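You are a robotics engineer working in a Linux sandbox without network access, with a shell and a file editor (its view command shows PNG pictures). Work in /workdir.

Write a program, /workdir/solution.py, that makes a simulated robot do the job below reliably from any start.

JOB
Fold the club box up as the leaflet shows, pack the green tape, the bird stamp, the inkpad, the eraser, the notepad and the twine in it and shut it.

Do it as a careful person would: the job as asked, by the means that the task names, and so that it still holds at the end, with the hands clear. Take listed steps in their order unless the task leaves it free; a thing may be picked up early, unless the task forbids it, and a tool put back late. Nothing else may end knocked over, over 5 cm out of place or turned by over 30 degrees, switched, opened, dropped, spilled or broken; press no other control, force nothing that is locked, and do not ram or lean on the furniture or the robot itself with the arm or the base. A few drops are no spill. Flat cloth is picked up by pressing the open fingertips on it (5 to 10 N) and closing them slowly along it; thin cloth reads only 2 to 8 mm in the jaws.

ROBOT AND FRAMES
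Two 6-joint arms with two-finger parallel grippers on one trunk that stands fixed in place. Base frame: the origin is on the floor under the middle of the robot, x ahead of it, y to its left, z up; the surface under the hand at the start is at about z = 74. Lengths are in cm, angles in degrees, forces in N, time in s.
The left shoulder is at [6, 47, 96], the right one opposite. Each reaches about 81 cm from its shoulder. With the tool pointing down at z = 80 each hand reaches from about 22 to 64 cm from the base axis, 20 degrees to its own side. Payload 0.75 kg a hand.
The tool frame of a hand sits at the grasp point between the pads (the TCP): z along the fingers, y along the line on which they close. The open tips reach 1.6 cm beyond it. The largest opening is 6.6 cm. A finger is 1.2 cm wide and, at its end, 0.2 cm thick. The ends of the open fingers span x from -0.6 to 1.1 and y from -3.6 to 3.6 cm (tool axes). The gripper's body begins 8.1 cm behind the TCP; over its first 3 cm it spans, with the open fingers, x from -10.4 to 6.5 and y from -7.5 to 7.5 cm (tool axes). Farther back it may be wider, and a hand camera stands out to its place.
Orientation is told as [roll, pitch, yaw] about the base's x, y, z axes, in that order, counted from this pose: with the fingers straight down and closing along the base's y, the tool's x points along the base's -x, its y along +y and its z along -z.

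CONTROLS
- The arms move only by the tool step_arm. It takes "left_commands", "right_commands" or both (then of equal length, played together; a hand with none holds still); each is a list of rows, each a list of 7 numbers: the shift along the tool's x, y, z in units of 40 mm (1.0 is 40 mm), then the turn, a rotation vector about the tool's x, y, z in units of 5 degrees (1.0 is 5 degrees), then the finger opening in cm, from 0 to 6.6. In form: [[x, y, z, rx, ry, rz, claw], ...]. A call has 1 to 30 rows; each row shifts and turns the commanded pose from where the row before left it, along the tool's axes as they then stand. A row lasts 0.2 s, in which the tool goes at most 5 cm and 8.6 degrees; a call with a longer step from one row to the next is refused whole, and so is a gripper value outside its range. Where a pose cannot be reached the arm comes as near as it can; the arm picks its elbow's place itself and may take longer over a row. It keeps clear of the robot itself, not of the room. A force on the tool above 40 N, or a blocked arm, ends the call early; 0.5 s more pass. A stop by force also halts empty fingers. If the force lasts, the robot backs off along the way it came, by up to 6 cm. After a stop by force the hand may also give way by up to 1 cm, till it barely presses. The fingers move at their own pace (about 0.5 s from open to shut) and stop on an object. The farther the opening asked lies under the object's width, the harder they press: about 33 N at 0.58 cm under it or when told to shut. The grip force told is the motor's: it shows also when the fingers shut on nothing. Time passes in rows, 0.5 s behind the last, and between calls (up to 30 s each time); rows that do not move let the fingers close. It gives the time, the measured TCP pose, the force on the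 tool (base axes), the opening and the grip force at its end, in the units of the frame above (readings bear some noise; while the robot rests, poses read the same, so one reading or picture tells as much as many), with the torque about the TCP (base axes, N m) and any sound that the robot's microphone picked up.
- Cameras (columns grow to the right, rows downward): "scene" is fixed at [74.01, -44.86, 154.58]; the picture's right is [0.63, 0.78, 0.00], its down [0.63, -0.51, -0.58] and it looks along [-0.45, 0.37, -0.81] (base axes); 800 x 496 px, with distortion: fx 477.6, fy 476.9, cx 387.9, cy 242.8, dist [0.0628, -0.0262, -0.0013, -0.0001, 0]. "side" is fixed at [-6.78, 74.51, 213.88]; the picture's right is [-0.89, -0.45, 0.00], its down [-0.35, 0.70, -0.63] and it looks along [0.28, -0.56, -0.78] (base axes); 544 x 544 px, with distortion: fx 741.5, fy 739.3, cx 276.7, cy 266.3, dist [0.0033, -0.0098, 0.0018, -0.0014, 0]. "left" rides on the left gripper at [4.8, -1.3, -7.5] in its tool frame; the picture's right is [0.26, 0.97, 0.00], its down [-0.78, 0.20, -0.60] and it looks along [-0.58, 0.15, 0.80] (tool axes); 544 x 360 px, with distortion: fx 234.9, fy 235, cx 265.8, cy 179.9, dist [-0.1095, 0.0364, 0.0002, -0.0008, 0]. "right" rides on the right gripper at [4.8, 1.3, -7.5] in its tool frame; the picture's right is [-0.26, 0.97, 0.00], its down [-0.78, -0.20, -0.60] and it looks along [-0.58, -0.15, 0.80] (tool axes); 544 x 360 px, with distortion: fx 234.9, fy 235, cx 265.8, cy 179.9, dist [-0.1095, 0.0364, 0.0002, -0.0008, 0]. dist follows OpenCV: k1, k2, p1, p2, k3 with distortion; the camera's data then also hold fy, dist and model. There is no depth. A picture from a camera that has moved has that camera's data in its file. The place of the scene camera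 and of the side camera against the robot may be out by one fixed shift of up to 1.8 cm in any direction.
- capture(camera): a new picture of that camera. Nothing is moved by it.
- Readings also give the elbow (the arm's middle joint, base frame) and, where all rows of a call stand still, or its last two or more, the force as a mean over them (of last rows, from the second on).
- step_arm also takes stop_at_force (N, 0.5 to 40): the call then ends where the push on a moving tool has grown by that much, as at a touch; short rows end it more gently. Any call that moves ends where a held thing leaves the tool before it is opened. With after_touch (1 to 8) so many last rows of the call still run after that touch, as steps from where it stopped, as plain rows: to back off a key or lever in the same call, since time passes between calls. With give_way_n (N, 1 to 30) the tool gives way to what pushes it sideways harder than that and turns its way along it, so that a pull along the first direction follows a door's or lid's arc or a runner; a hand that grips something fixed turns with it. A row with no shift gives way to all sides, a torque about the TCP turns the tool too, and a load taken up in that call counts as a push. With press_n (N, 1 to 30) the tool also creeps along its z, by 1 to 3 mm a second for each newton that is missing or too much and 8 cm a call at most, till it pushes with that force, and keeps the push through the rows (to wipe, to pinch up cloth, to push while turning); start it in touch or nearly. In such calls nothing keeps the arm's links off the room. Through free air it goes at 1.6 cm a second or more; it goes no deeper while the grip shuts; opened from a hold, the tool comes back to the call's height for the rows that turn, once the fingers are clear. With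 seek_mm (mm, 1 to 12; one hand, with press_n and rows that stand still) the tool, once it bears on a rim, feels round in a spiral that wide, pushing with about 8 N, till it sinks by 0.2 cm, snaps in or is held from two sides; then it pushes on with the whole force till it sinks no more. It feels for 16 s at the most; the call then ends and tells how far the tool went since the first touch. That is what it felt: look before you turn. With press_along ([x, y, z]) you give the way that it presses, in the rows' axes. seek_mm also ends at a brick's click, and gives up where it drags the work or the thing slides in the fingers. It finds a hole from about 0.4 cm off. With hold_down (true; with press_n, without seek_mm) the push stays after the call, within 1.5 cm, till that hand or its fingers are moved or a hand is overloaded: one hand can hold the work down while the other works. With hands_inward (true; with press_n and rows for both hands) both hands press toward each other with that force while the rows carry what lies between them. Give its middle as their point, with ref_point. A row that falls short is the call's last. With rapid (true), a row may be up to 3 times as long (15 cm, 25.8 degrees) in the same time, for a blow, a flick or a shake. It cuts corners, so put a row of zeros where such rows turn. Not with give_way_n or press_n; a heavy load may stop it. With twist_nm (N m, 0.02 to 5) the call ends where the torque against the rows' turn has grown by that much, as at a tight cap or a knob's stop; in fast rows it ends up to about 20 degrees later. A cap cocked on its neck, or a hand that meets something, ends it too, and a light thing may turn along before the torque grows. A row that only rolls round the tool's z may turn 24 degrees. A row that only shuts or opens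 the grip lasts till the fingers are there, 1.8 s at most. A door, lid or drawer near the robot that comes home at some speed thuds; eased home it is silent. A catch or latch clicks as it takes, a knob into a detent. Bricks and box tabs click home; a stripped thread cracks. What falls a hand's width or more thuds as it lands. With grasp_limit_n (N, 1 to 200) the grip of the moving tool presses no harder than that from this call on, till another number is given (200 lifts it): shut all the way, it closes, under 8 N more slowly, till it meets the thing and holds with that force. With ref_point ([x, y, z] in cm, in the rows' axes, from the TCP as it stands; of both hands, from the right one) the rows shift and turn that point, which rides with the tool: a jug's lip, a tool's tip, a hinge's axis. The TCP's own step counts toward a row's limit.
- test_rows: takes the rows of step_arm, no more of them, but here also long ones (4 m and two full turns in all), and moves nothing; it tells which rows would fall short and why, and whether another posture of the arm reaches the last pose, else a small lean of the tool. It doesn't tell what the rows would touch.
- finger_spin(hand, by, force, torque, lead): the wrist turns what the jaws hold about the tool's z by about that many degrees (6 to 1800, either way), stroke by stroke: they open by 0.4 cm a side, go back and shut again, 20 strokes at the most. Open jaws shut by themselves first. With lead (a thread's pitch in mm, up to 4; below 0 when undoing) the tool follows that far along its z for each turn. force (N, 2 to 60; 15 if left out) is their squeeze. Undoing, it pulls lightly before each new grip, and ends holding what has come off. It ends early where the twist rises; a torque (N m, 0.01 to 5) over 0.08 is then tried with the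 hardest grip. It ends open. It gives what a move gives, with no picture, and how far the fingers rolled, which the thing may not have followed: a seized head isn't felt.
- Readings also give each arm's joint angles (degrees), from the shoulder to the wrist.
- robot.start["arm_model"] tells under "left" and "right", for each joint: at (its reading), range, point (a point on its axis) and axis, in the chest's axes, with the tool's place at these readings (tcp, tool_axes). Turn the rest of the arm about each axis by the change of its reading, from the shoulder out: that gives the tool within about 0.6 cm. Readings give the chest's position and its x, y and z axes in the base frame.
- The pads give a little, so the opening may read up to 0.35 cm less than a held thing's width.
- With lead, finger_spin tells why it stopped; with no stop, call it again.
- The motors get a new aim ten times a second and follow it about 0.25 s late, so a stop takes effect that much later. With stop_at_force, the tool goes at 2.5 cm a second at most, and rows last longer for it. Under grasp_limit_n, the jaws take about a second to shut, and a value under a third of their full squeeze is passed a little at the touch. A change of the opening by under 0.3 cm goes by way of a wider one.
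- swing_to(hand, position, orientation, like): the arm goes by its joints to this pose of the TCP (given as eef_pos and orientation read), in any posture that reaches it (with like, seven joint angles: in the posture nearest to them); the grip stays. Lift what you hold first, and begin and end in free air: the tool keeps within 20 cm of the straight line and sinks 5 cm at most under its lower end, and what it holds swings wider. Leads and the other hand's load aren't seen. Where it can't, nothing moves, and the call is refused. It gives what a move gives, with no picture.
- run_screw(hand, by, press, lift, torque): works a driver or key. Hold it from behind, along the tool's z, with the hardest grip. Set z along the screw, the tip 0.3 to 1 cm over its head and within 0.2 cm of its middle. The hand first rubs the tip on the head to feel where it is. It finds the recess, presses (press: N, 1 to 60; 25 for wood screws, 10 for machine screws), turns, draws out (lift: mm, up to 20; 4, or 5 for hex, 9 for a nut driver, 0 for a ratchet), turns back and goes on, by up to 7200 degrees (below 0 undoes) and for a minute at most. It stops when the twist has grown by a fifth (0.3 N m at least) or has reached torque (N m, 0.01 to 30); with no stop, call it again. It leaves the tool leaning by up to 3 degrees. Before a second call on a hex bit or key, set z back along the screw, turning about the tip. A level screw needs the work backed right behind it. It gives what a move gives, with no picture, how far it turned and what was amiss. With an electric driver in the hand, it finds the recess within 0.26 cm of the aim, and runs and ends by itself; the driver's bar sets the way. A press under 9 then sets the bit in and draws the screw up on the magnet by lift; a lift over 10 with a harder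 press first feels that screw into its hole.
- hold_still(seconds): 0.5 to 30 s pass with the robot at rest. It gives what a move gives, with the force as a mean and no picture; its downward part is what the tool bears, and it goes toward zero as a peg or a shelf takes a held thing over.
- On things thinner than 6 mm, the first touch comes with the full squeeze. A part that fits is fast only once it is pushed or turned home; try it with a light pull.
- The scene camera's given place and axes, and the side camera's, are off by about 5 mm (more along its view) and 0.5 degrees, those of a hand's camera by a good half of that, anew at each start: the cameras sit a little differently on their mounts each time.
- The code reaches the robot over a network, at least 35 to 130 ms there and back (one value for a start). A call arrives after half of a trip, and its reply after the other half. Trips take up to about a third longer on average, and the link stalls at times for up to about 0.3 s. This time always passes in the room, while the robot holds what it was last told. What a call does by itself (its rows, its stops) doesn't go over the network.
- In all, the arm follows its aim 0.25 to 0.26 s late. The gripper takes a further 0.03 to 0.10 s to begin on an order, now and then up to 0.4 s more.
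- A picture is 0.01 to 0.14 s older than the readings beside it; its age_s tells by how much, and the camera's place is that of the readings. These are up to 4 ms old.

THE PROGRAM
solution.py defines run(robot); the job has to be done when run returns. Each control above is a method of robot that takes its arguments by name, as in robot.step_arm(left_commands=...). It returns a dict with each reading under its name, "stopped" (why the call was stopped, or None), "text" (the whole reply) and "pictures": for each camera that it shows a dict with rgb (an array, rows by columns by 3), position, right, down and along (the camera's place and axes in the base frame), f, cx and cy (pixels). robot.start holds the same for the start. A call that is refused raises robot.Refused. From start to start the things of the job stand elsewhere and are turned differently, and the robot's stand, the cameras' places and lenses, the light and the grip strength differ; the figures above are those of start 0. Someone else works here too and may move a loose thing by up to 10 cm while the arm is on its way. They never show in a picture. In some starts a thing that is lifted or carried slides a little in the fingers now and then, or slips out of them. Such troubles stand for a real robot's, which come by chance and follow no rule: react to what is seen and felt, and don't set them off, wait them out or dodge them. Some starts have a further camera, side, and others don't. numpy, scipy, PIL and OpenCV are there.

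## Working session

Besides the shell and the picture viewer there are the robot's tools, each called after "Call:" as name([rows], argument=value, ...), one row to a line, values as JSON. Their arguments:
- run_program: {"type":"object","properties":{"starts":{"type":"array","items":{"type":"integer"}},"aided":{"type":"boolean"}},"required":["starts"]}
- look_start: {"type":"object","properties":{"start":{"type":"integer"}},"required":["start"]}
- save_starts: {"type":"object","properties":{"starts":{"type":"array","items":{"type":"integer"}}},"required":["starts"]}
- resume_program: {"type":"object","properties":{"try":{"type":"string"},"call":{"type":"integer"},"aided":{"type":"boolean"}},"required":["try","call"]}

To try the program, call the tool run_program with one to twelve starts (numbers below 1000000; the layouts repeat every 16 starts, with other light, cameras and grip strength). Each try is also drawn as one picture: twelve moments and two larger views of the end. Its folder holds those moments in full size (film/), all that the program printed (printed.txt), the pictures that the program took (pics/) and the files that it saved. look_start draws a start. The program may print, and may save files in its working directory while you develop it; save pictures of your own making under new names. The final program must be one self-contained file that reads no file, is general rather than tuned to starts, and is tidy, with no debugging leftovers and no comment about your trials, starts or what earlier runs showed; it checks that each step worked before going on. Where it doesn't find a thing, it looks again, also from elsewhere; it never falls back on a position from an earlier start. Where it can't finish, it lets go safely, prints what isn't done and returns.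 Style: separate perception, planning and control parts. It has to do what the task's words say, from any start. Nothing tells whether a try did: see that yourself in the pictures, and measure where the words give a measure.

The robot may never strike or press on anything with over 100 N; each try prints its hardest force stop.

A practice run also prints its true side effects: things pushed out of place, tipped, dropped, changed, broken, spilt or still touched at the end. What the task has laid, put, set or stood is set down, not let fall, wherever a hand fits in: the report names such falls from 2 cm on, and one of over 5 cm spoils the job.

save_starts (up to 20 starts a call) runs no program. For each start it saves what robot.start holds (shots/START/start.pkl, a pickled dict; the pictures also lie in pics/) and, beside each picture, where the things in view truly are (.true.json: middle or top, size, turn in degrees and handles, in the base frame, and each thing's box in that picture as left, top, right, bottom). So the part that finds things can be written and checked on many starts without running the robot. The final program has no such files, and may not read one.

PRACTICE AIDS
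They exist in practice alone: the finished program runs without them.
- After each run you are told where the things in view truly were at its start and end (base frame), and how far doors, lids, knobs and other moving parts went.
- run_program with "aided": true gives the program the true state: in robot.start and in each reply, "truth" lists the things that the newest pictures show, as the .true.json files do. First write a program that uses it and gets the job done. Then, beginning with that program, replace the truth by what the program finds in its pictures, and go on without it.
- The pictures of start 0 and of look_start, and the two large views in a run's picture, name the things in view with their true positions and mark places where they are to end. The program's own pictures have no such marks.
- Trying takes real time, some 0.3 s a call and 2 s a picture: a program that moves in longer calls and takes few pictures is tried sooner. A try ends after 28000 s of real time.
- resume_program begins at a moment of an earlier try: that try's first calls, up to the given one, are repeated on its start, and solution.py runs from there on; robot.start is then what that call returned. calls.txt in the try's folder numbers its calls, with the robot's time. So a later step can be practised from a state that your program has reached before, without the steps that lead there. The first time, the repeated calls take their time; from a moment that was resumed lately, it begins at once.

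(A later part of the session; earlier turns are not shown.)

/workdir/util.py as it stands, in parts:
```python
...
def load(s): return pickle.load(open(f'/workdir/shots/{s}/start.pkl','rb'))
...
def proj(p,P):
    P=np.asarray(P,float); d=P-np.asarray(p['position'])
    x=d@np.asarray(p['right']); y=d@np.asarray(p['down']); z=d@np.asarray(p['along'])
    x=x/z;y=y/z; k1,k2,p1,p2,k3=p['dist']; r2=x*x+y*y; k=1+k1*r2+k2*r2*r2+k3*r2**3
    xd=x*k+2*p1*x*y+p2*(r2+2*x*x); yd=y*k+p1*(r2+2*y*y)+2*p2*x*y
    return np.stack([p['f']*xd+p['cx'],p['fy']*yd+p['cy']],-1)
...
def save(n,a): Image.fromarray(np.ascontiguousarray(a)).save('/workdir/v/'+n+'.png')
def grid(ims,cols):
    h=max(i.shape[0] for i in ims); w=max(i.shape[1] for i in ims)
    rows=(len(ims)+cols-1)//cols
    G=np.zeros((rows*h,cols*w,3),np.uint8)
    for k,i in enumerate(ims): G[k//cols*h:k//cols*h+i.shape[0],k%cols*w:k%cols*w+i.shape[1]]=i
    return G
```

```bash
cd /workdir; sed -n '/CK s10/,$p' runs/053_start5/log.txt | cut -c1-130 | grep -v STOP; for s in 8 10; do sed -n '/CK s10/,$p' runs/053_start$s/log.txt | cut -c1-140 | grep -v STOP | tail -10; done; sed -n '/CK s10/,$p' runs/053_start1/log.txt | cut -c1-130 | grep -v STOP | head -9;  python - <<'E'
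from util import *
import glob
ims=[]
for s in (5,8,10,1):
    f=sorted(glob.glob('runs/053_start%d/pics/*scene.png'%s))[-1]; a=np.array(Image.open(f).convert('RGB')); st=load(s)['pictures']['scene']
    u,v=proj(st,[33,-2,77]).astype(int); ims.append(cv2.resize(a[max(0,v-70):v+70,u-90:u+90],None,fx=2,fy=2,interpolation=cv2.INTER_CUBIC))
save('a',grid(ims,4))
E
```

```text
CK s10 690 t=1097 wall 1754 cpu 92
698 pinched l [-5.4  7.2  3.7] F [-5  3  1] w 0.85 | [34.5, -2.1] -3.0  
705 ready r [17.9 -6.5  4.1] F [-7 -4  3] w 0.0 | [34.6, -2.1] -3.0  
707 136 -4.00 r [ 1.6 -1.5  9.5] F [-5 -8  3] w 0.0 | [34.5, -2.1] -3.0  front=90 lid=41
708 138 -8 6.00 r [-0.3 -1.3 11.6] F [12  7 -3] w 6.05 | [34.3, -2.1] -4.0 1 front ear+=90
709 142 35 6.00 r [-2.2 -1.2  9.5] F [ 4  6 -1] w 6.08 | [34.3, -2.1] -4.0  lid=45 flap=80
711 144 36 None 98 r [-1.7 -1.1  9. ] F [-3 -4  2] w 4.08 | [34.2, -2.1] -4.0  lid=50 flap=109
713 off l [-5.3 10.3 10. ] F [ 5 -4 -4] w 1.85 | [34.8, -2.5] -7.0  flap=101
715 151 36 None 109 r [-2.2 -1.2  8.1] F [-3 -6  2] w 4.0 | [34.9, -2.8] -7.0  back=90 lid=60 flap=95
716 157 36 None 112 r [-2.3 -1.2  7.3] F [1 2 4] w 3.65 | [35.3, -2.8] -6.0  lid=68 flap=90
717 162 31 None 113 r [-2.3 -1.2  7.1] F [ 0 -2 10] w 3.65 | [35.3, -2.8] -6.0  
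718 166 22 None 112 r [-2.3 -1.2  7.1] F [-4 -7  7] w 3.67 | [35.3, -2.8] -6.0  lid=72 flap=82
719 172 -4 4.20 r [-3.  -1.2  6.6] F [-5 -6  4] w 4.15 | [35.3, -2.8] -6.0  lid=79 flap=61
720 176 -2 3.20 r [-2.7 -1.1  6.1] F [ 5  6 -1] w 3.15 | [35.1, -2.8] -7.0  flap=55
721 181 0 3.20 r [-2.6 -0.9  5.8] F [4 5 4] w 3.17 | [35.2, -2.8] -7.0  lid=87 flap=38
722 180 0 3.20 None 4 r [-2.5 -1.4  9. ] F [ 0  1 -4] w 3.17 | [35.3, -2.8] -7.0  lid=68 flap=52
727 look leriscsi 0.73 [35.3 -3.5 -8.5] err [ 0.2 -0.   0.5] top:85/80 back:87/90 lid:94/68 flap:63/52 side-:97/89
CK s11 727 t=1153 wall 1870 cpu 97
808 157 36 None 112 r [-3.6 -0.6  6.8] F [ 0  1 14] w 3.87 | [34.0, -3.4] -10.0  lid=74
809 162 31 None 113 r [-3.9 -0.7  6.2] F [1 3 5] w 3.6 | [34.0, -3.4] -10.0  lid=78 flap=95
810 166 22 None 112 r [-4.1 -0.7  5.9] F [-3 -6  3] w 3.57 | [34.0, -3.4] -10.0  lid=82 back=88
811 172 -4 4.20 r [-4.6 -0.7  5.9] F [-5 -7  1] w 4.17 | [33.9, -3.5] -10.0  lid=86
812 176 -2 3.20 r [-4.4 -0.7  5.1] F [ 5  9 -1] w 3.15 | [33.8, -3.5] -9.0  lid=92 flap=88
813 181 0 3.20 r [-4.4 -0.7  4.5] F [ 4  6 -1] w 3.12 | [33.8, -3.5] -10.0  lid=94 flap=85
814 180 0 3.20 None 4 r [-4.1 -1.   8.2] F [ 0 -2 -5] w 3.15 | [33.7, -3.5] -9.0  lid=71 flap=82
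819 look leriscsi 0.69 [33.8 -3.8 -9.4] err [0.3 0.5 2.6] inner:98/91 back:83/87 lid:101/71 flap:88/82 side-:95/89 wing-:93/88
819 moved eraser [36.1 -5.2] 0.78 | [36.4, -5.3, 75.1] 168.0 
CK s11 819 t=1258 wall 2047 cpu 106
843 151 36 None 109 r [-1.8 -0.7  8. ] F [-5 -7  3] w 3.78 | [35.6, -2.2] -3.0  flap=107 lid=59 back=90
844 157 36 None 112 r [-1.8 -0.7  7.3] F [0 2 5] w 3.65 | [35.4, -2.2] -3.0  flap=116 lid=63
845 162 31 None 113 r [-1.9 -0.7  6.9] F [ 1 -1  5] w 3.44 | [35.1, -2.2] -3.0  flap=128
846 166 22 None 112 r [-1.9 -0.7  6.7] F [-4 -5  5] w 3.88 | [35.0, -2.2] -3.0  flap=122 lid=70 back=88
847 172 -4 4.20 r [-2.2 -0.7  7. ] F [-2 -3  8] w 4.46 | [35.0, -2.1] -3.0  flap=99 lid=75
848 176 -2 3.20 r [-2.4 -0.7  5.9] F [4 7 0] w 3.21 | [35.6, -2.1] -2.0  flap=92 lid=86
849 181 0 3.20 r [-2.3 -0.7  5.1] F [3 7 0] w 3.19 | [35.8, -2.1] -2.0  flap=89 lid=90
850 180 0 3.20 None 4 r [-2.2 -1.   9. ] F [ 0  0 -5] w 3.17 | [35.8, -2.1] -2.0  flap=84 lid=67
855 look leriscsi 0.73 [35.5 -2.9 -4.4] err [-0.2 -0.2 -0.4] back:97/87 lid:84/67 flap:90/84 side-:96/89 wing-:95/89
CK s11 855 t=1384 wall 2315 cpu 124
CK s10 697 t=1063 wall 1738 cpu 95
705 pinched l [-5.1  7.1  3.6] F [-4  5  4] w 0.84 | [34.3, -2.1] -3.0  front ear+=90 top=82
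713 ready r [17.9 -6.4  4.1] F [-10  -4   3] w 0.0 | [34.4, -2.0] -2.0  
715 136 -4.00 r [ 1.8 -1.3  9.7] F [ -4 -10   5] w 0.0 | [34.4, -2.0] -2.0 1 lid=41
716 138 -8 6.00 r [-0.2 -1.2 11.6] F [12  7 -3] w 6.08 | [34.1, -2.1] -4.0 1 
717 142 35 6.00 r [-1.7 -1.1  9.8] F [ 7  6 -1] w 6.0 | [34.1, -2.1] -4.0 1 flap=80
719 144 36 None 98 r [-1.3 -0.9  9.4] F [-1 -2  4] w 4.56 | [33.9, -2.1] -4.0  lid=44 flap=109
722 off l [-6.8 12.6  4.7] F [ 4 -6 -5] w 1.76 | [32.0, 1.6] -11.0  inner=97 back ear-=89 lid=38 flap=125
726 151 36 None 109 r [-1.6 -0.9  8.8] F [-3 -8  4] w 3.76 | [31.4, 1.5] -11.0  back=82 flap=133
```

View /workdir/v/a.png

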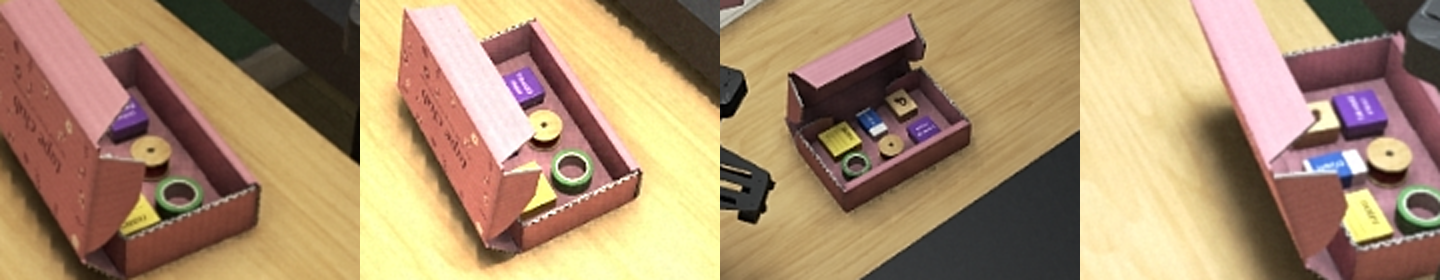

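```bash
cd /workdir; c(){ sed -n "/CK $2 /,/CK $3 /p" runs/053_start$1/log.txt | grep -v -e STOP -e CK | sed 's/ F \[[^]]*\]//; s/  */ /g' | cut -c1-125; }; c 12 s7 s8 | grep -v -e under -e over -e held -e pressed| head -13; echo; c 8 s6 s8 | grep -e look -e held -e lifted -e squeezed; echo; c 10 s6 s7 | grep -e look -e held; echo; c 13 s8 s10 | grep -e look -e carried -e down -e gripped | head -24; echo; grep -e plan runs/053_start3/log.txt | sed -n 5,8p
```

```text
487 squeezed r [16.3 -9.5 0.1] w 5.93 | [30.2, -3.2] -7.0 45 
489 lifted r [16.3 -9.2 1.1] w 5.66 | [30.2, -3.2] -7.0 45 wing-=31
516 look leriscsi 0.85 [27.8 -3. -7.3] err [] wing-:91/88
522 squeezed l [16.4 10.6 0.2] w 3.63 | [30.1, -3.0] -7.0 45 
524 lifted l [16. 10. 0.2] w 0.0 | [30.0, -2.4] -6.0 44 back=44
552 look leriscsi 0.87 [27.9 -2.4 -7.1] err [] wing+:1/0
558 squeezed l [16.7 10.8 0.2] w 3.15 | [30.1, -2.4] -7.0 44 
560 lifted l [16.3 10.2 0.3] w 0.0 | [30.0, -2.0] -6.0 44 
588 look leriscsi 0.86 [27.8 -2.2 -6.7] err [] wing+:1/0
FAILED folding the lid's wings it did not come out right in 2 tries {'front ear-': 89.6, 'side-': 88.7, 'front': 89.4, 'back 
ERR [('run', 69), ('run', 6), ('run', 58), ('fold_wings', 117), ('repeat', 51)] plan.Trouble: it did not come out right in 2 

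428 lifted l [3.2 9.3 5.3] w 0.18 | [30.0, -3.7] -6.0 33 
444 look lerisc 0.69 [28.7 -3.3 -5.1] err [] flap:17/11
447 held 138 r [19.3 -5.9 2.6] w 4.14 | [29.7, -2.5] -11.0 44 flap=76
456 look leriscsi 0.89 [28.1 -2.3 -8.2] err [] flap:46/42
468 lifted l [3.2 9.1 5.3] w 0.18 | [29.3, -2.6] -9.0 31 
484 look lerisc 0.73 [28.1 -2.3 -9. ] err [] flap:3/42
487 held 144 r [18. -4.1 3.4] w 3.96 | [29.7, -2.4] -10.0 43 flap=142
496 look leriscsi 0.89 [27.7 -2. -9.4] err [] flap:85/82
502 squeezed r [16.2 -9.6 0.2] w 6.0 | [29.5, -2.6] -10.0 42 
504 lifted r [16.3 -9.3 1.1] w 5.73 | [29.5, -2.6] -10.0 42 wing-=30
522 held 152 r [16.5 -4.6 2.9] w 4.02 | [29.5, -2.4] -10.0 42 wing-=150
531 look leriscsi 0.88 [27.6 -2.1 -9.1] err [] wing-:92/88
537 squeezed l [16.3 9.4 0.1] w 6.33 | [29.4, -2.2] -9.0 42 
539 lifted l [16.3 9.1 1.1] w 6.0 | [29.4, -2.2] -9.0 42 wing+=32
558 held 150 l [16.9 4.7 3. ] w 4.02 | [29.3, -2.3] -10.0 42 wing+=147
567 look leriscsi 0.89 [27.3 -2.2 -9.6] err [] wing+:83/86
573 squeezed l [16. 8.8 0.1] w 3.54 | [28.9, -1.3] -10.0 42 
575 lifted l [15.9 8.2 0.5] w 1.77 | [28.8, -1.1] -10.0 41 wing+=149
595 held 152 l [16.6 4.8 2.9] w 4.02 | [28.4, -1.9] -10.0 41 wing+=154
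604 look leriscsi 0.88 [26.4 -1.7 -9.9] err [] wing+:87/92

545 look lerisc 0.94 [28.5 -3.6 -4.2] err [] top:71/79 inner:107/100 flap:17/11
548 held 147 r [18.8 -5.2 2.7] w 4.08 | [29.4, -2.1] -12.0 45 flap=76
557 look leriscsi 0.92 [ 27.5 -1.7 -12.1] err [] top:71/79 inner:107/100 flap:42/42
585 look lerisc 0.90 [ 27.5 -1.5 -12.8] err [] top:71/79 inner:107/100 flap:40/40
588 held 144 r [18.2 -4. 3.3] w 3.95 | [29.3, -1.9] -12.0 44 flap=144
597 look leriscsi 0.94 [ 27.3 -1.4 -12.6] err [] front:95/90 top:71/79 inner:107/100 flap:87/84

574 carried r [ 0.3 -9. 3.3] w 0.17 | [34.7, -1.3] -3.0 5 
582 look leriscsi 0.85 [34.9 -1.4 -2.5] err [ 0.2 -0.1 0.5] top:83/74 back:42/42
590 gripped tape 3.48 | [28.3, 13.8, 74.9] 103.0 
595 down tape 3.48 | [33.6, 3.3, 75.2] 85.0 1
603 look leri 0.77 [35. -1.5 -3. ] err [ 0.2 -0.1 -0. ] top:83/74 flap:77/71
610 gripped stamp 2.67 | [30.2, -48.1, 75.0] 76.0 1
615 down stamp 2.67 | [37.4, -6.4, 75.3] -3.0 1
623 look leri 0.72 [35.1 -1.5 -3. ] err [ 0.3 -0.1 0. ] top:83/74 flap:77/71 side-:94/89
631 gripped inkpad 3.19 | [34.9, -41.3, 74.9] 95.0 
636 down inkpad 3.19 | [33.2, -6.2, 75.3] 86.0 1
644 look leri 0.76 [35. -1.6 -2.3] err [ 0.3 -0.1 -0.3] top:83/74 flap:78/71 side-:95/88
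652 gripped eraser 4.41 | [56.1, 12.3, 74.8] 83.0 
657 down eraser 4.38 | [48.8, 12.8, 74.8] 63.0 
665 look leri 0.76 [29.5 -5. 17.8] err [ 0.3 0. -0.2] top:83/74 flap:78/72 side-:95/88
673 gripped eraser 2.09 | [48.9, 12.8, 74.9] 63.0 
679 down eraser 2.09 | [26.4, -1.7, 76.9] -162.0 2
687 look leri 0.65 [29.7 -5.5 17.7] err [ 0.1 0.1 -0.3] top:84/74 flap:78/72 side-:96/88
695 gripped notepad 3.89 | [48.3, 21.5, 74.8] 59.0 
700 down notepad 3.89 | [50.5, 17.4, 74.8] 91.0 
708 look leri 0.74 [29.8 -5.6 17.8] err [ 0.2 0. -0.2] top:84/74 flap:78/72 side-:95/88
716 gripped notepad 3.89 | [50.7, 17.1, 75.0] 92.0 
720 down notepad 3.89 | [31.1, -0.7, 75.1] 108.0 1
728 look leri 0.71 [29.8 -5.4 17.6] err [ 0.3 0. -0.4] top:84/74 flap:78/72 side-:95/88
735 gripped twine 3.04 | [54.6, -41.2, 75.0] 139.0 1

42 plan tape l h75 l12 w3.6 o6.0 -> [33. 20.] h-10 
46 plan tape l h-60 l0 w3.6 o6.0 -> [33.  32.5] h7 
50 plan tape l h75 l12 w3.6 o6.0 -> [33. 20.] h-10 
54 plan tape l h-60 l0 w3.6 o6.0 -> [33.  32.5] h7 
```

```bash
cd /workdir; ls; wc -l lib/*.py; cat solution.py
```

```text
__pycache__
cal.pk
d1.txt
d2.txt
data
dev0.py
dry.py
lib
old_fold.py
pics
runs
seq.py
shots
show.py
solution.py
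start0
t1.py
t10.py
t11.py
t12.py
t13.py
t14.py
t15.py
t16.py
t17.py
t18.py
t19.py
t2.py
t20.py
t21.py
t22.py
t23.py
t24.py
t25.py
t26.py
t27.py
t28.py
t29.py
t3.py
t30.py
t31.py
t32.py
t33.py
t4.py
t5.py
t6.py
t7.py
t8.py
t9.py
util.py
v
   110 lib/card.py
    98 lib/dev.py
    50 lib/ex.py
   454 lib/fold.py
    79 lib/geo.py
   131 lib/job.py
    44 lib/kin.py
   211 lib/motion.py
   113 lib/pack.py
   269 lib/plan.py
    68 lib/rig.py
    75 lib/shape.py
   147 lib/things.py
   202 lib/vision.py
   113 lib/watch.py
   253 lib/world.py
  2417 total
import sys; sys.path[:0]=['/workdir/lib','/workdir']
from rig import *
@guard
def run(robot):
    LIMIT[0]=2500
    Rig(robot).run(0,11)
```

```bash
cd /workdir/lib; cat motion.py
```

```text
import re
from plan import *

# ---------------------------------------------------------------------------------------------
# Control
# ---------------------------------------------------------------------------------------------


class Arm:
    """One arm's command, and how far each of its soft joints trails that command."""
    FRICTION = vec(0.18, 1.15, 0.55, 0.15, 0.35, 0.3)
    SAG = vec(-0.03, -0.5, 0.05, 0.3, -0.2, -0.1)
    STIFFNESS = vec(270, 530, 480, 140, 160, 30)      # N cm per degree
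    push = load = None

    def __init__(self, hand, kinematics, reading):
        self.hand, self.kinematics = hand, kinematics
        self.grip = reading[hand + "_gripper_width"]
        self.lag = np.stack([self.SAG, self.FRICTION], 1)
        self.lag_covariance = np.array([np.diag([0.3, 0.25 * f]) ** 2 for f in self.FRICTION])
        self.read(reading)
        self.aim = self.q.copy()
        self.sense = np.zeros(6)
        self.command = self.q + self.SAG * [0, 0.6, 0, 0, 0, 0]

    def read(self, reading):
        rough = np.array(reading[self.hand + "_joint angles"])[Kinematics.MOVING]
        exact = self.kinematics.solve(tool_pose(reading, self.hand), rough)
        self.q = rough if exact is None or np.abs(exact - rough).max() > 0.6 else exact
        self.width = reading[self.hand + "_gripper_width"]
        self.force = vec(*reading[self.hand + "_force"])

    def learn(self, before, settled):
        """Update the joints' sag and friction from a move through free air."""
        travel = np.abs(self.q - before)
        for i in range(6):
            self.lag_covariance[i, 0, 0] += (0.004 * travel.sum() * (0.2, 1, 1, 1.5, 1.5, 1)[i]) ** 2 + 0.01 ** 2
            if settled[i]:
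                h, P = vec(1, self.sense[i]), self.lag_covariance[i]
                gain = P @ h / (h @ P @ h + 0.04 ** 2)
                self.lag[i] += gain * (self.command[i] - self.q[i] - h @ self.lag[i])
                self.lag_covariance[i] = P - np.outer(gain, h @ P)
        self.lag[:, 1] = np.clip(self.lag[:, 1], 0.4 * self.FRICTION, 1.8 * self.FRICTION)

    def commands(self, aims):
        """Joint commands that make the soft joints follow these aims, and the run since each reversal."""
        commands, sense, run = [], self.sense.copy(), np.zeros(6)
        last = self.aim + (0 if self.load is None else self.load)
        for aim in aims:
            self.load = np.zeros(6)
            if self.push is not None:
                self.load = np.degrees(self.kinematics.jacobian(aim)[1][:3]).T @ self.push / self.STIFFNESS
            aim = aim + self.load
            step = aim - last
            new = np.where(np.abs(step) > 0.015, np.sign(step), sense)
            if not commands and np.abs((new - sense) * self.lag[:, 1]).max() > 0.2:
                commands.append(last + self.lag[:, 0] + 0.85 * new * self.lag[:, 1])
            run = np.where(new == sense, run, 0) + np.abs(step)
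            sense, last = new, aim
            commands.append(aim + self.lag[:, 0] + sense * self.lag[:, 1])
        return commands, sense, run


class Mover:
    """Moves the fingertips along true poses, through step_arm."""
    ROW_SHIFT, ROW_TURN = 4.9, 8.4
    carrying, clicks = False, 0

    def __init__(self, robot, world, reading):
        self.robot, self.world, self.reading = robot, world, reading
        self.arms = {h: Arm(h, world.kinematics[h], reading) for h in HANDS}

    def tip(self, hand):
        return self.world.tip(hand, self.arms[hand].q)

    def aimed(self, hand):
        return self.world.tip(hand, self.arms[hand].aim)

    def joint_path(self, hand, poses):
        q, path = self.arms[hand].aim, []
        for target in poses:
            q = self.world.joints_for(hand, target, q)
            if q is None:
                raise Trouble(f"the {hand} hand cannot reach {np.round(target[:3, 3], 1)}")
            path.append(q)
        return path

    def line(self, hand, targets, speed=15.0, spin=38.0):
        """Poses along straight lines through the targets, one for each row (speed in cm/s, spin in deg/s)."""
        poses, last = [], self.aimed(hand)
        for target in targets:
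            distance, angle = gap(last, target)
            count = max(1, int(np.ceil(max(distance / speed, angle / spin) / 0.2 - 1e-6)))
            poses += [blend(last, target, (i + 1) / count) for i in range(count)]
            last = target
        return poses

    def follow(self, paths, grips=None, free=False, **options):
        """Play joint paths, given for one hand or both, together."""
        grips = grips or {}
        plans = {}
        for hand, path in paths.items():
            arm = self.arms[hand]
            commands, sense, run = arm.commands(path)
            plans[hand] = (commands, sense, run, arm.q.copy())
        length = max(len(plan[0]) for plan in plans.values())
        tracks = {h: [self.arms[h].command] + plan[0] + [plan[0][-1]] * (length - len(plan[0])) for h, plan in plans.items()}
        openings = {}
        for hand in paths:
            given = list(np.atleast_1d(grips.get(hand, self.arms[hand].grip)))
            lead = len(plans[hand][0]) - len(paths[hand]) if len(given) > 1 else 0
            openings[hand] = (given[:1] * lead + given + given[-1:] * length)[:length]
        self._play(tracks, openings, options)
        for hand, (commands, sense, run, before) in plans.items():
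            arm = self.arms[hand]
            arm.command, arm.aim, arm.sense, arm.grip = commands[-1], paths[hand][-1], sense, openings[hand][-1]
            if free:
                arm.learn(before, (run > 0.1) & (np.abs(arm.q - before) > 0.08))
                arm.aim = arm.q.copy()

    def _rows(self, tracks, openings):
        """The rows for step_arm, and for each the step of the tracks that it belongs to."""
        poses = {h: [self.arms[h].kinematics.forward(q)[0] for q in track] for h, track in tracks.items()}
        rows, owners = {h: [] for h in tracks}, []
        for i in range(len(next(iter(openings.values())))):
            gaps = np.array([gap(p[i], p[i + 1]) for p in poses.values()])
            parts = max(1, int(np.ceil((gaps / [self.ROW_SHIFT, self.ROW_TURN]).max())))
            owners += [i] * parts
            for hand, p in poses.items():
                for k in range(parts):
                    step = inverse(blend(p[i], p[i + 1], k / parts)) @ blend(p[i], p[i + 1], (k + 1) / parts)
                    rows[hand].append([*map(float, step[:3, 3] / 4), *map(float, to_rotvec(step[:3, :3]) / 5),
                                       float(np.clip(openings[hand][i], SHUT, OPEN))])
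        return rows, owners

    def _play(self, tracks, openings, options, retries=3):
        """Send the rows. Card that merely slips from between open jaws does not end the move."""
        rows, owners = self._rows(tracks, openings)
        for first in range(0, len(owners), 30):
            reply = self.robot.step_arm(**{h + "_commands": r[first:first + 30] for h, r in rows.items()}, **options)
            self._take(reply)
            why = reply["stopped"] or next((key for key in reply if "out of reach" in key), None)
            if not why:
                continue
            for hand in tracks:
                arm = self.arms[hand]
                arm.command, arm.aim, arm.sense, arm.load = arm.q.copy(), arm.q.copy(), np.zeros(6), None
            row = re.search(r"row (\d+)", why)
            if "left the tool" not in why or not retries or self.carrying:
                raise Trouble(why)
            step = owners[min(len(owners) - 1, first + (int(row.group(1)) - 1 if row else 0))]
            return self._play({h: [self.arms[h].q] + track[step + 1:] for h, track in tracks.items()},
                              {h: o[step:] for h, o in openings.items()}, options, retries - 1)

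    def move(self, hand, targets, grip=None, speed=15.0, spin=38.0, free=False, **options):
        targets = [targets] if np.ndim(targets) == 2 else targets
        path = self.joint_path(hand, self.line(hand, targets, speed, spin))
        self.follow({hand: path}, None if grip is None else {hand: grip}, free, **options)

    def swing(self, targets, grip=None):
        """Move one hand or both through free air, along straight lines in joint space."""
        paths = {}
        for hand, target in targets.items():
            start = self.arms[hand].aim
            end = self.world.joints_for(hand, target, POSTURE[hand])
            if end is None:
                raise Trouble(f"the {hand} hand cannot reach {np.round(target[:3, 3], 1)}")
            distance, angle = gap(self.aimed(hand), target)
            count = int(max(distance / 3.5, angle / 7.5, np.abs(end - start).max() / 12)) + 2
            paths[hand] = list(np.linspace(start, end, count)[1:])
        self.follow(paths, None if grip is None else dict.fromkeys(paths, grip), True)

    def place(self, hand, targets, grip=None, speed=15.0, within=0.1):
        """Move through free air and correct till the fingertips are there."""
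        self.move(hand, targets, grip, speed, free=True)
        target = targets if np.ndim(targets) == 2 else targets[-1]
        for _ in range(2):
            if gap(self.tip(hand), target)[0] > within:
                self.move(hand, target, free=True)

    def insist(self, hand, target, grip=None, within=0.15, force=22.0, speed=3.0):
        """Move against card, and aim beyond the pose by what the soft joints fall short."""
        beyond = target.copy()
        for _ in range(4):
            self.move(hand, beyond, grip, speed)
            short = target[:3, 3] - self.tip(hand)[:3, 3]
            if np.linalg.norm(short) < within or np.linalg.norm(self.arms[hand].force) > force:
                break
            beyond[:3, 3] += short * min(1.0, 0.5 / np.linalg.norm(short))

    def press(self, hand, force, **options):
        """Push with this force from now on, through the give of the joints."""
        self.arms[hand].push = force
        self.follow({hand: [self.arms[hand].aim]}, **options)

    def wait(self, seconds):
        self._take(self.robot.hold_still(seconds=seconds))

    def _take(self, reading):
        self.reading = reading
        self.clicks += str(reading.get("heard")).count("click")
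        for arm in self.arms.values():
            arm.read(reading)

    def set_grip(self, hand, opening, **options):
        self.follow({hand: [self.arms[hand].aim] * 2}, {hand: opening}, **options)

    def picture(self, camera):
        picture = Picture(camera, self.robot.capture(camera=camera)["pictures"][camera])
        self.world.attach(picture, self.arms[camera].q if camera in HANDS else None)
        return picture
```

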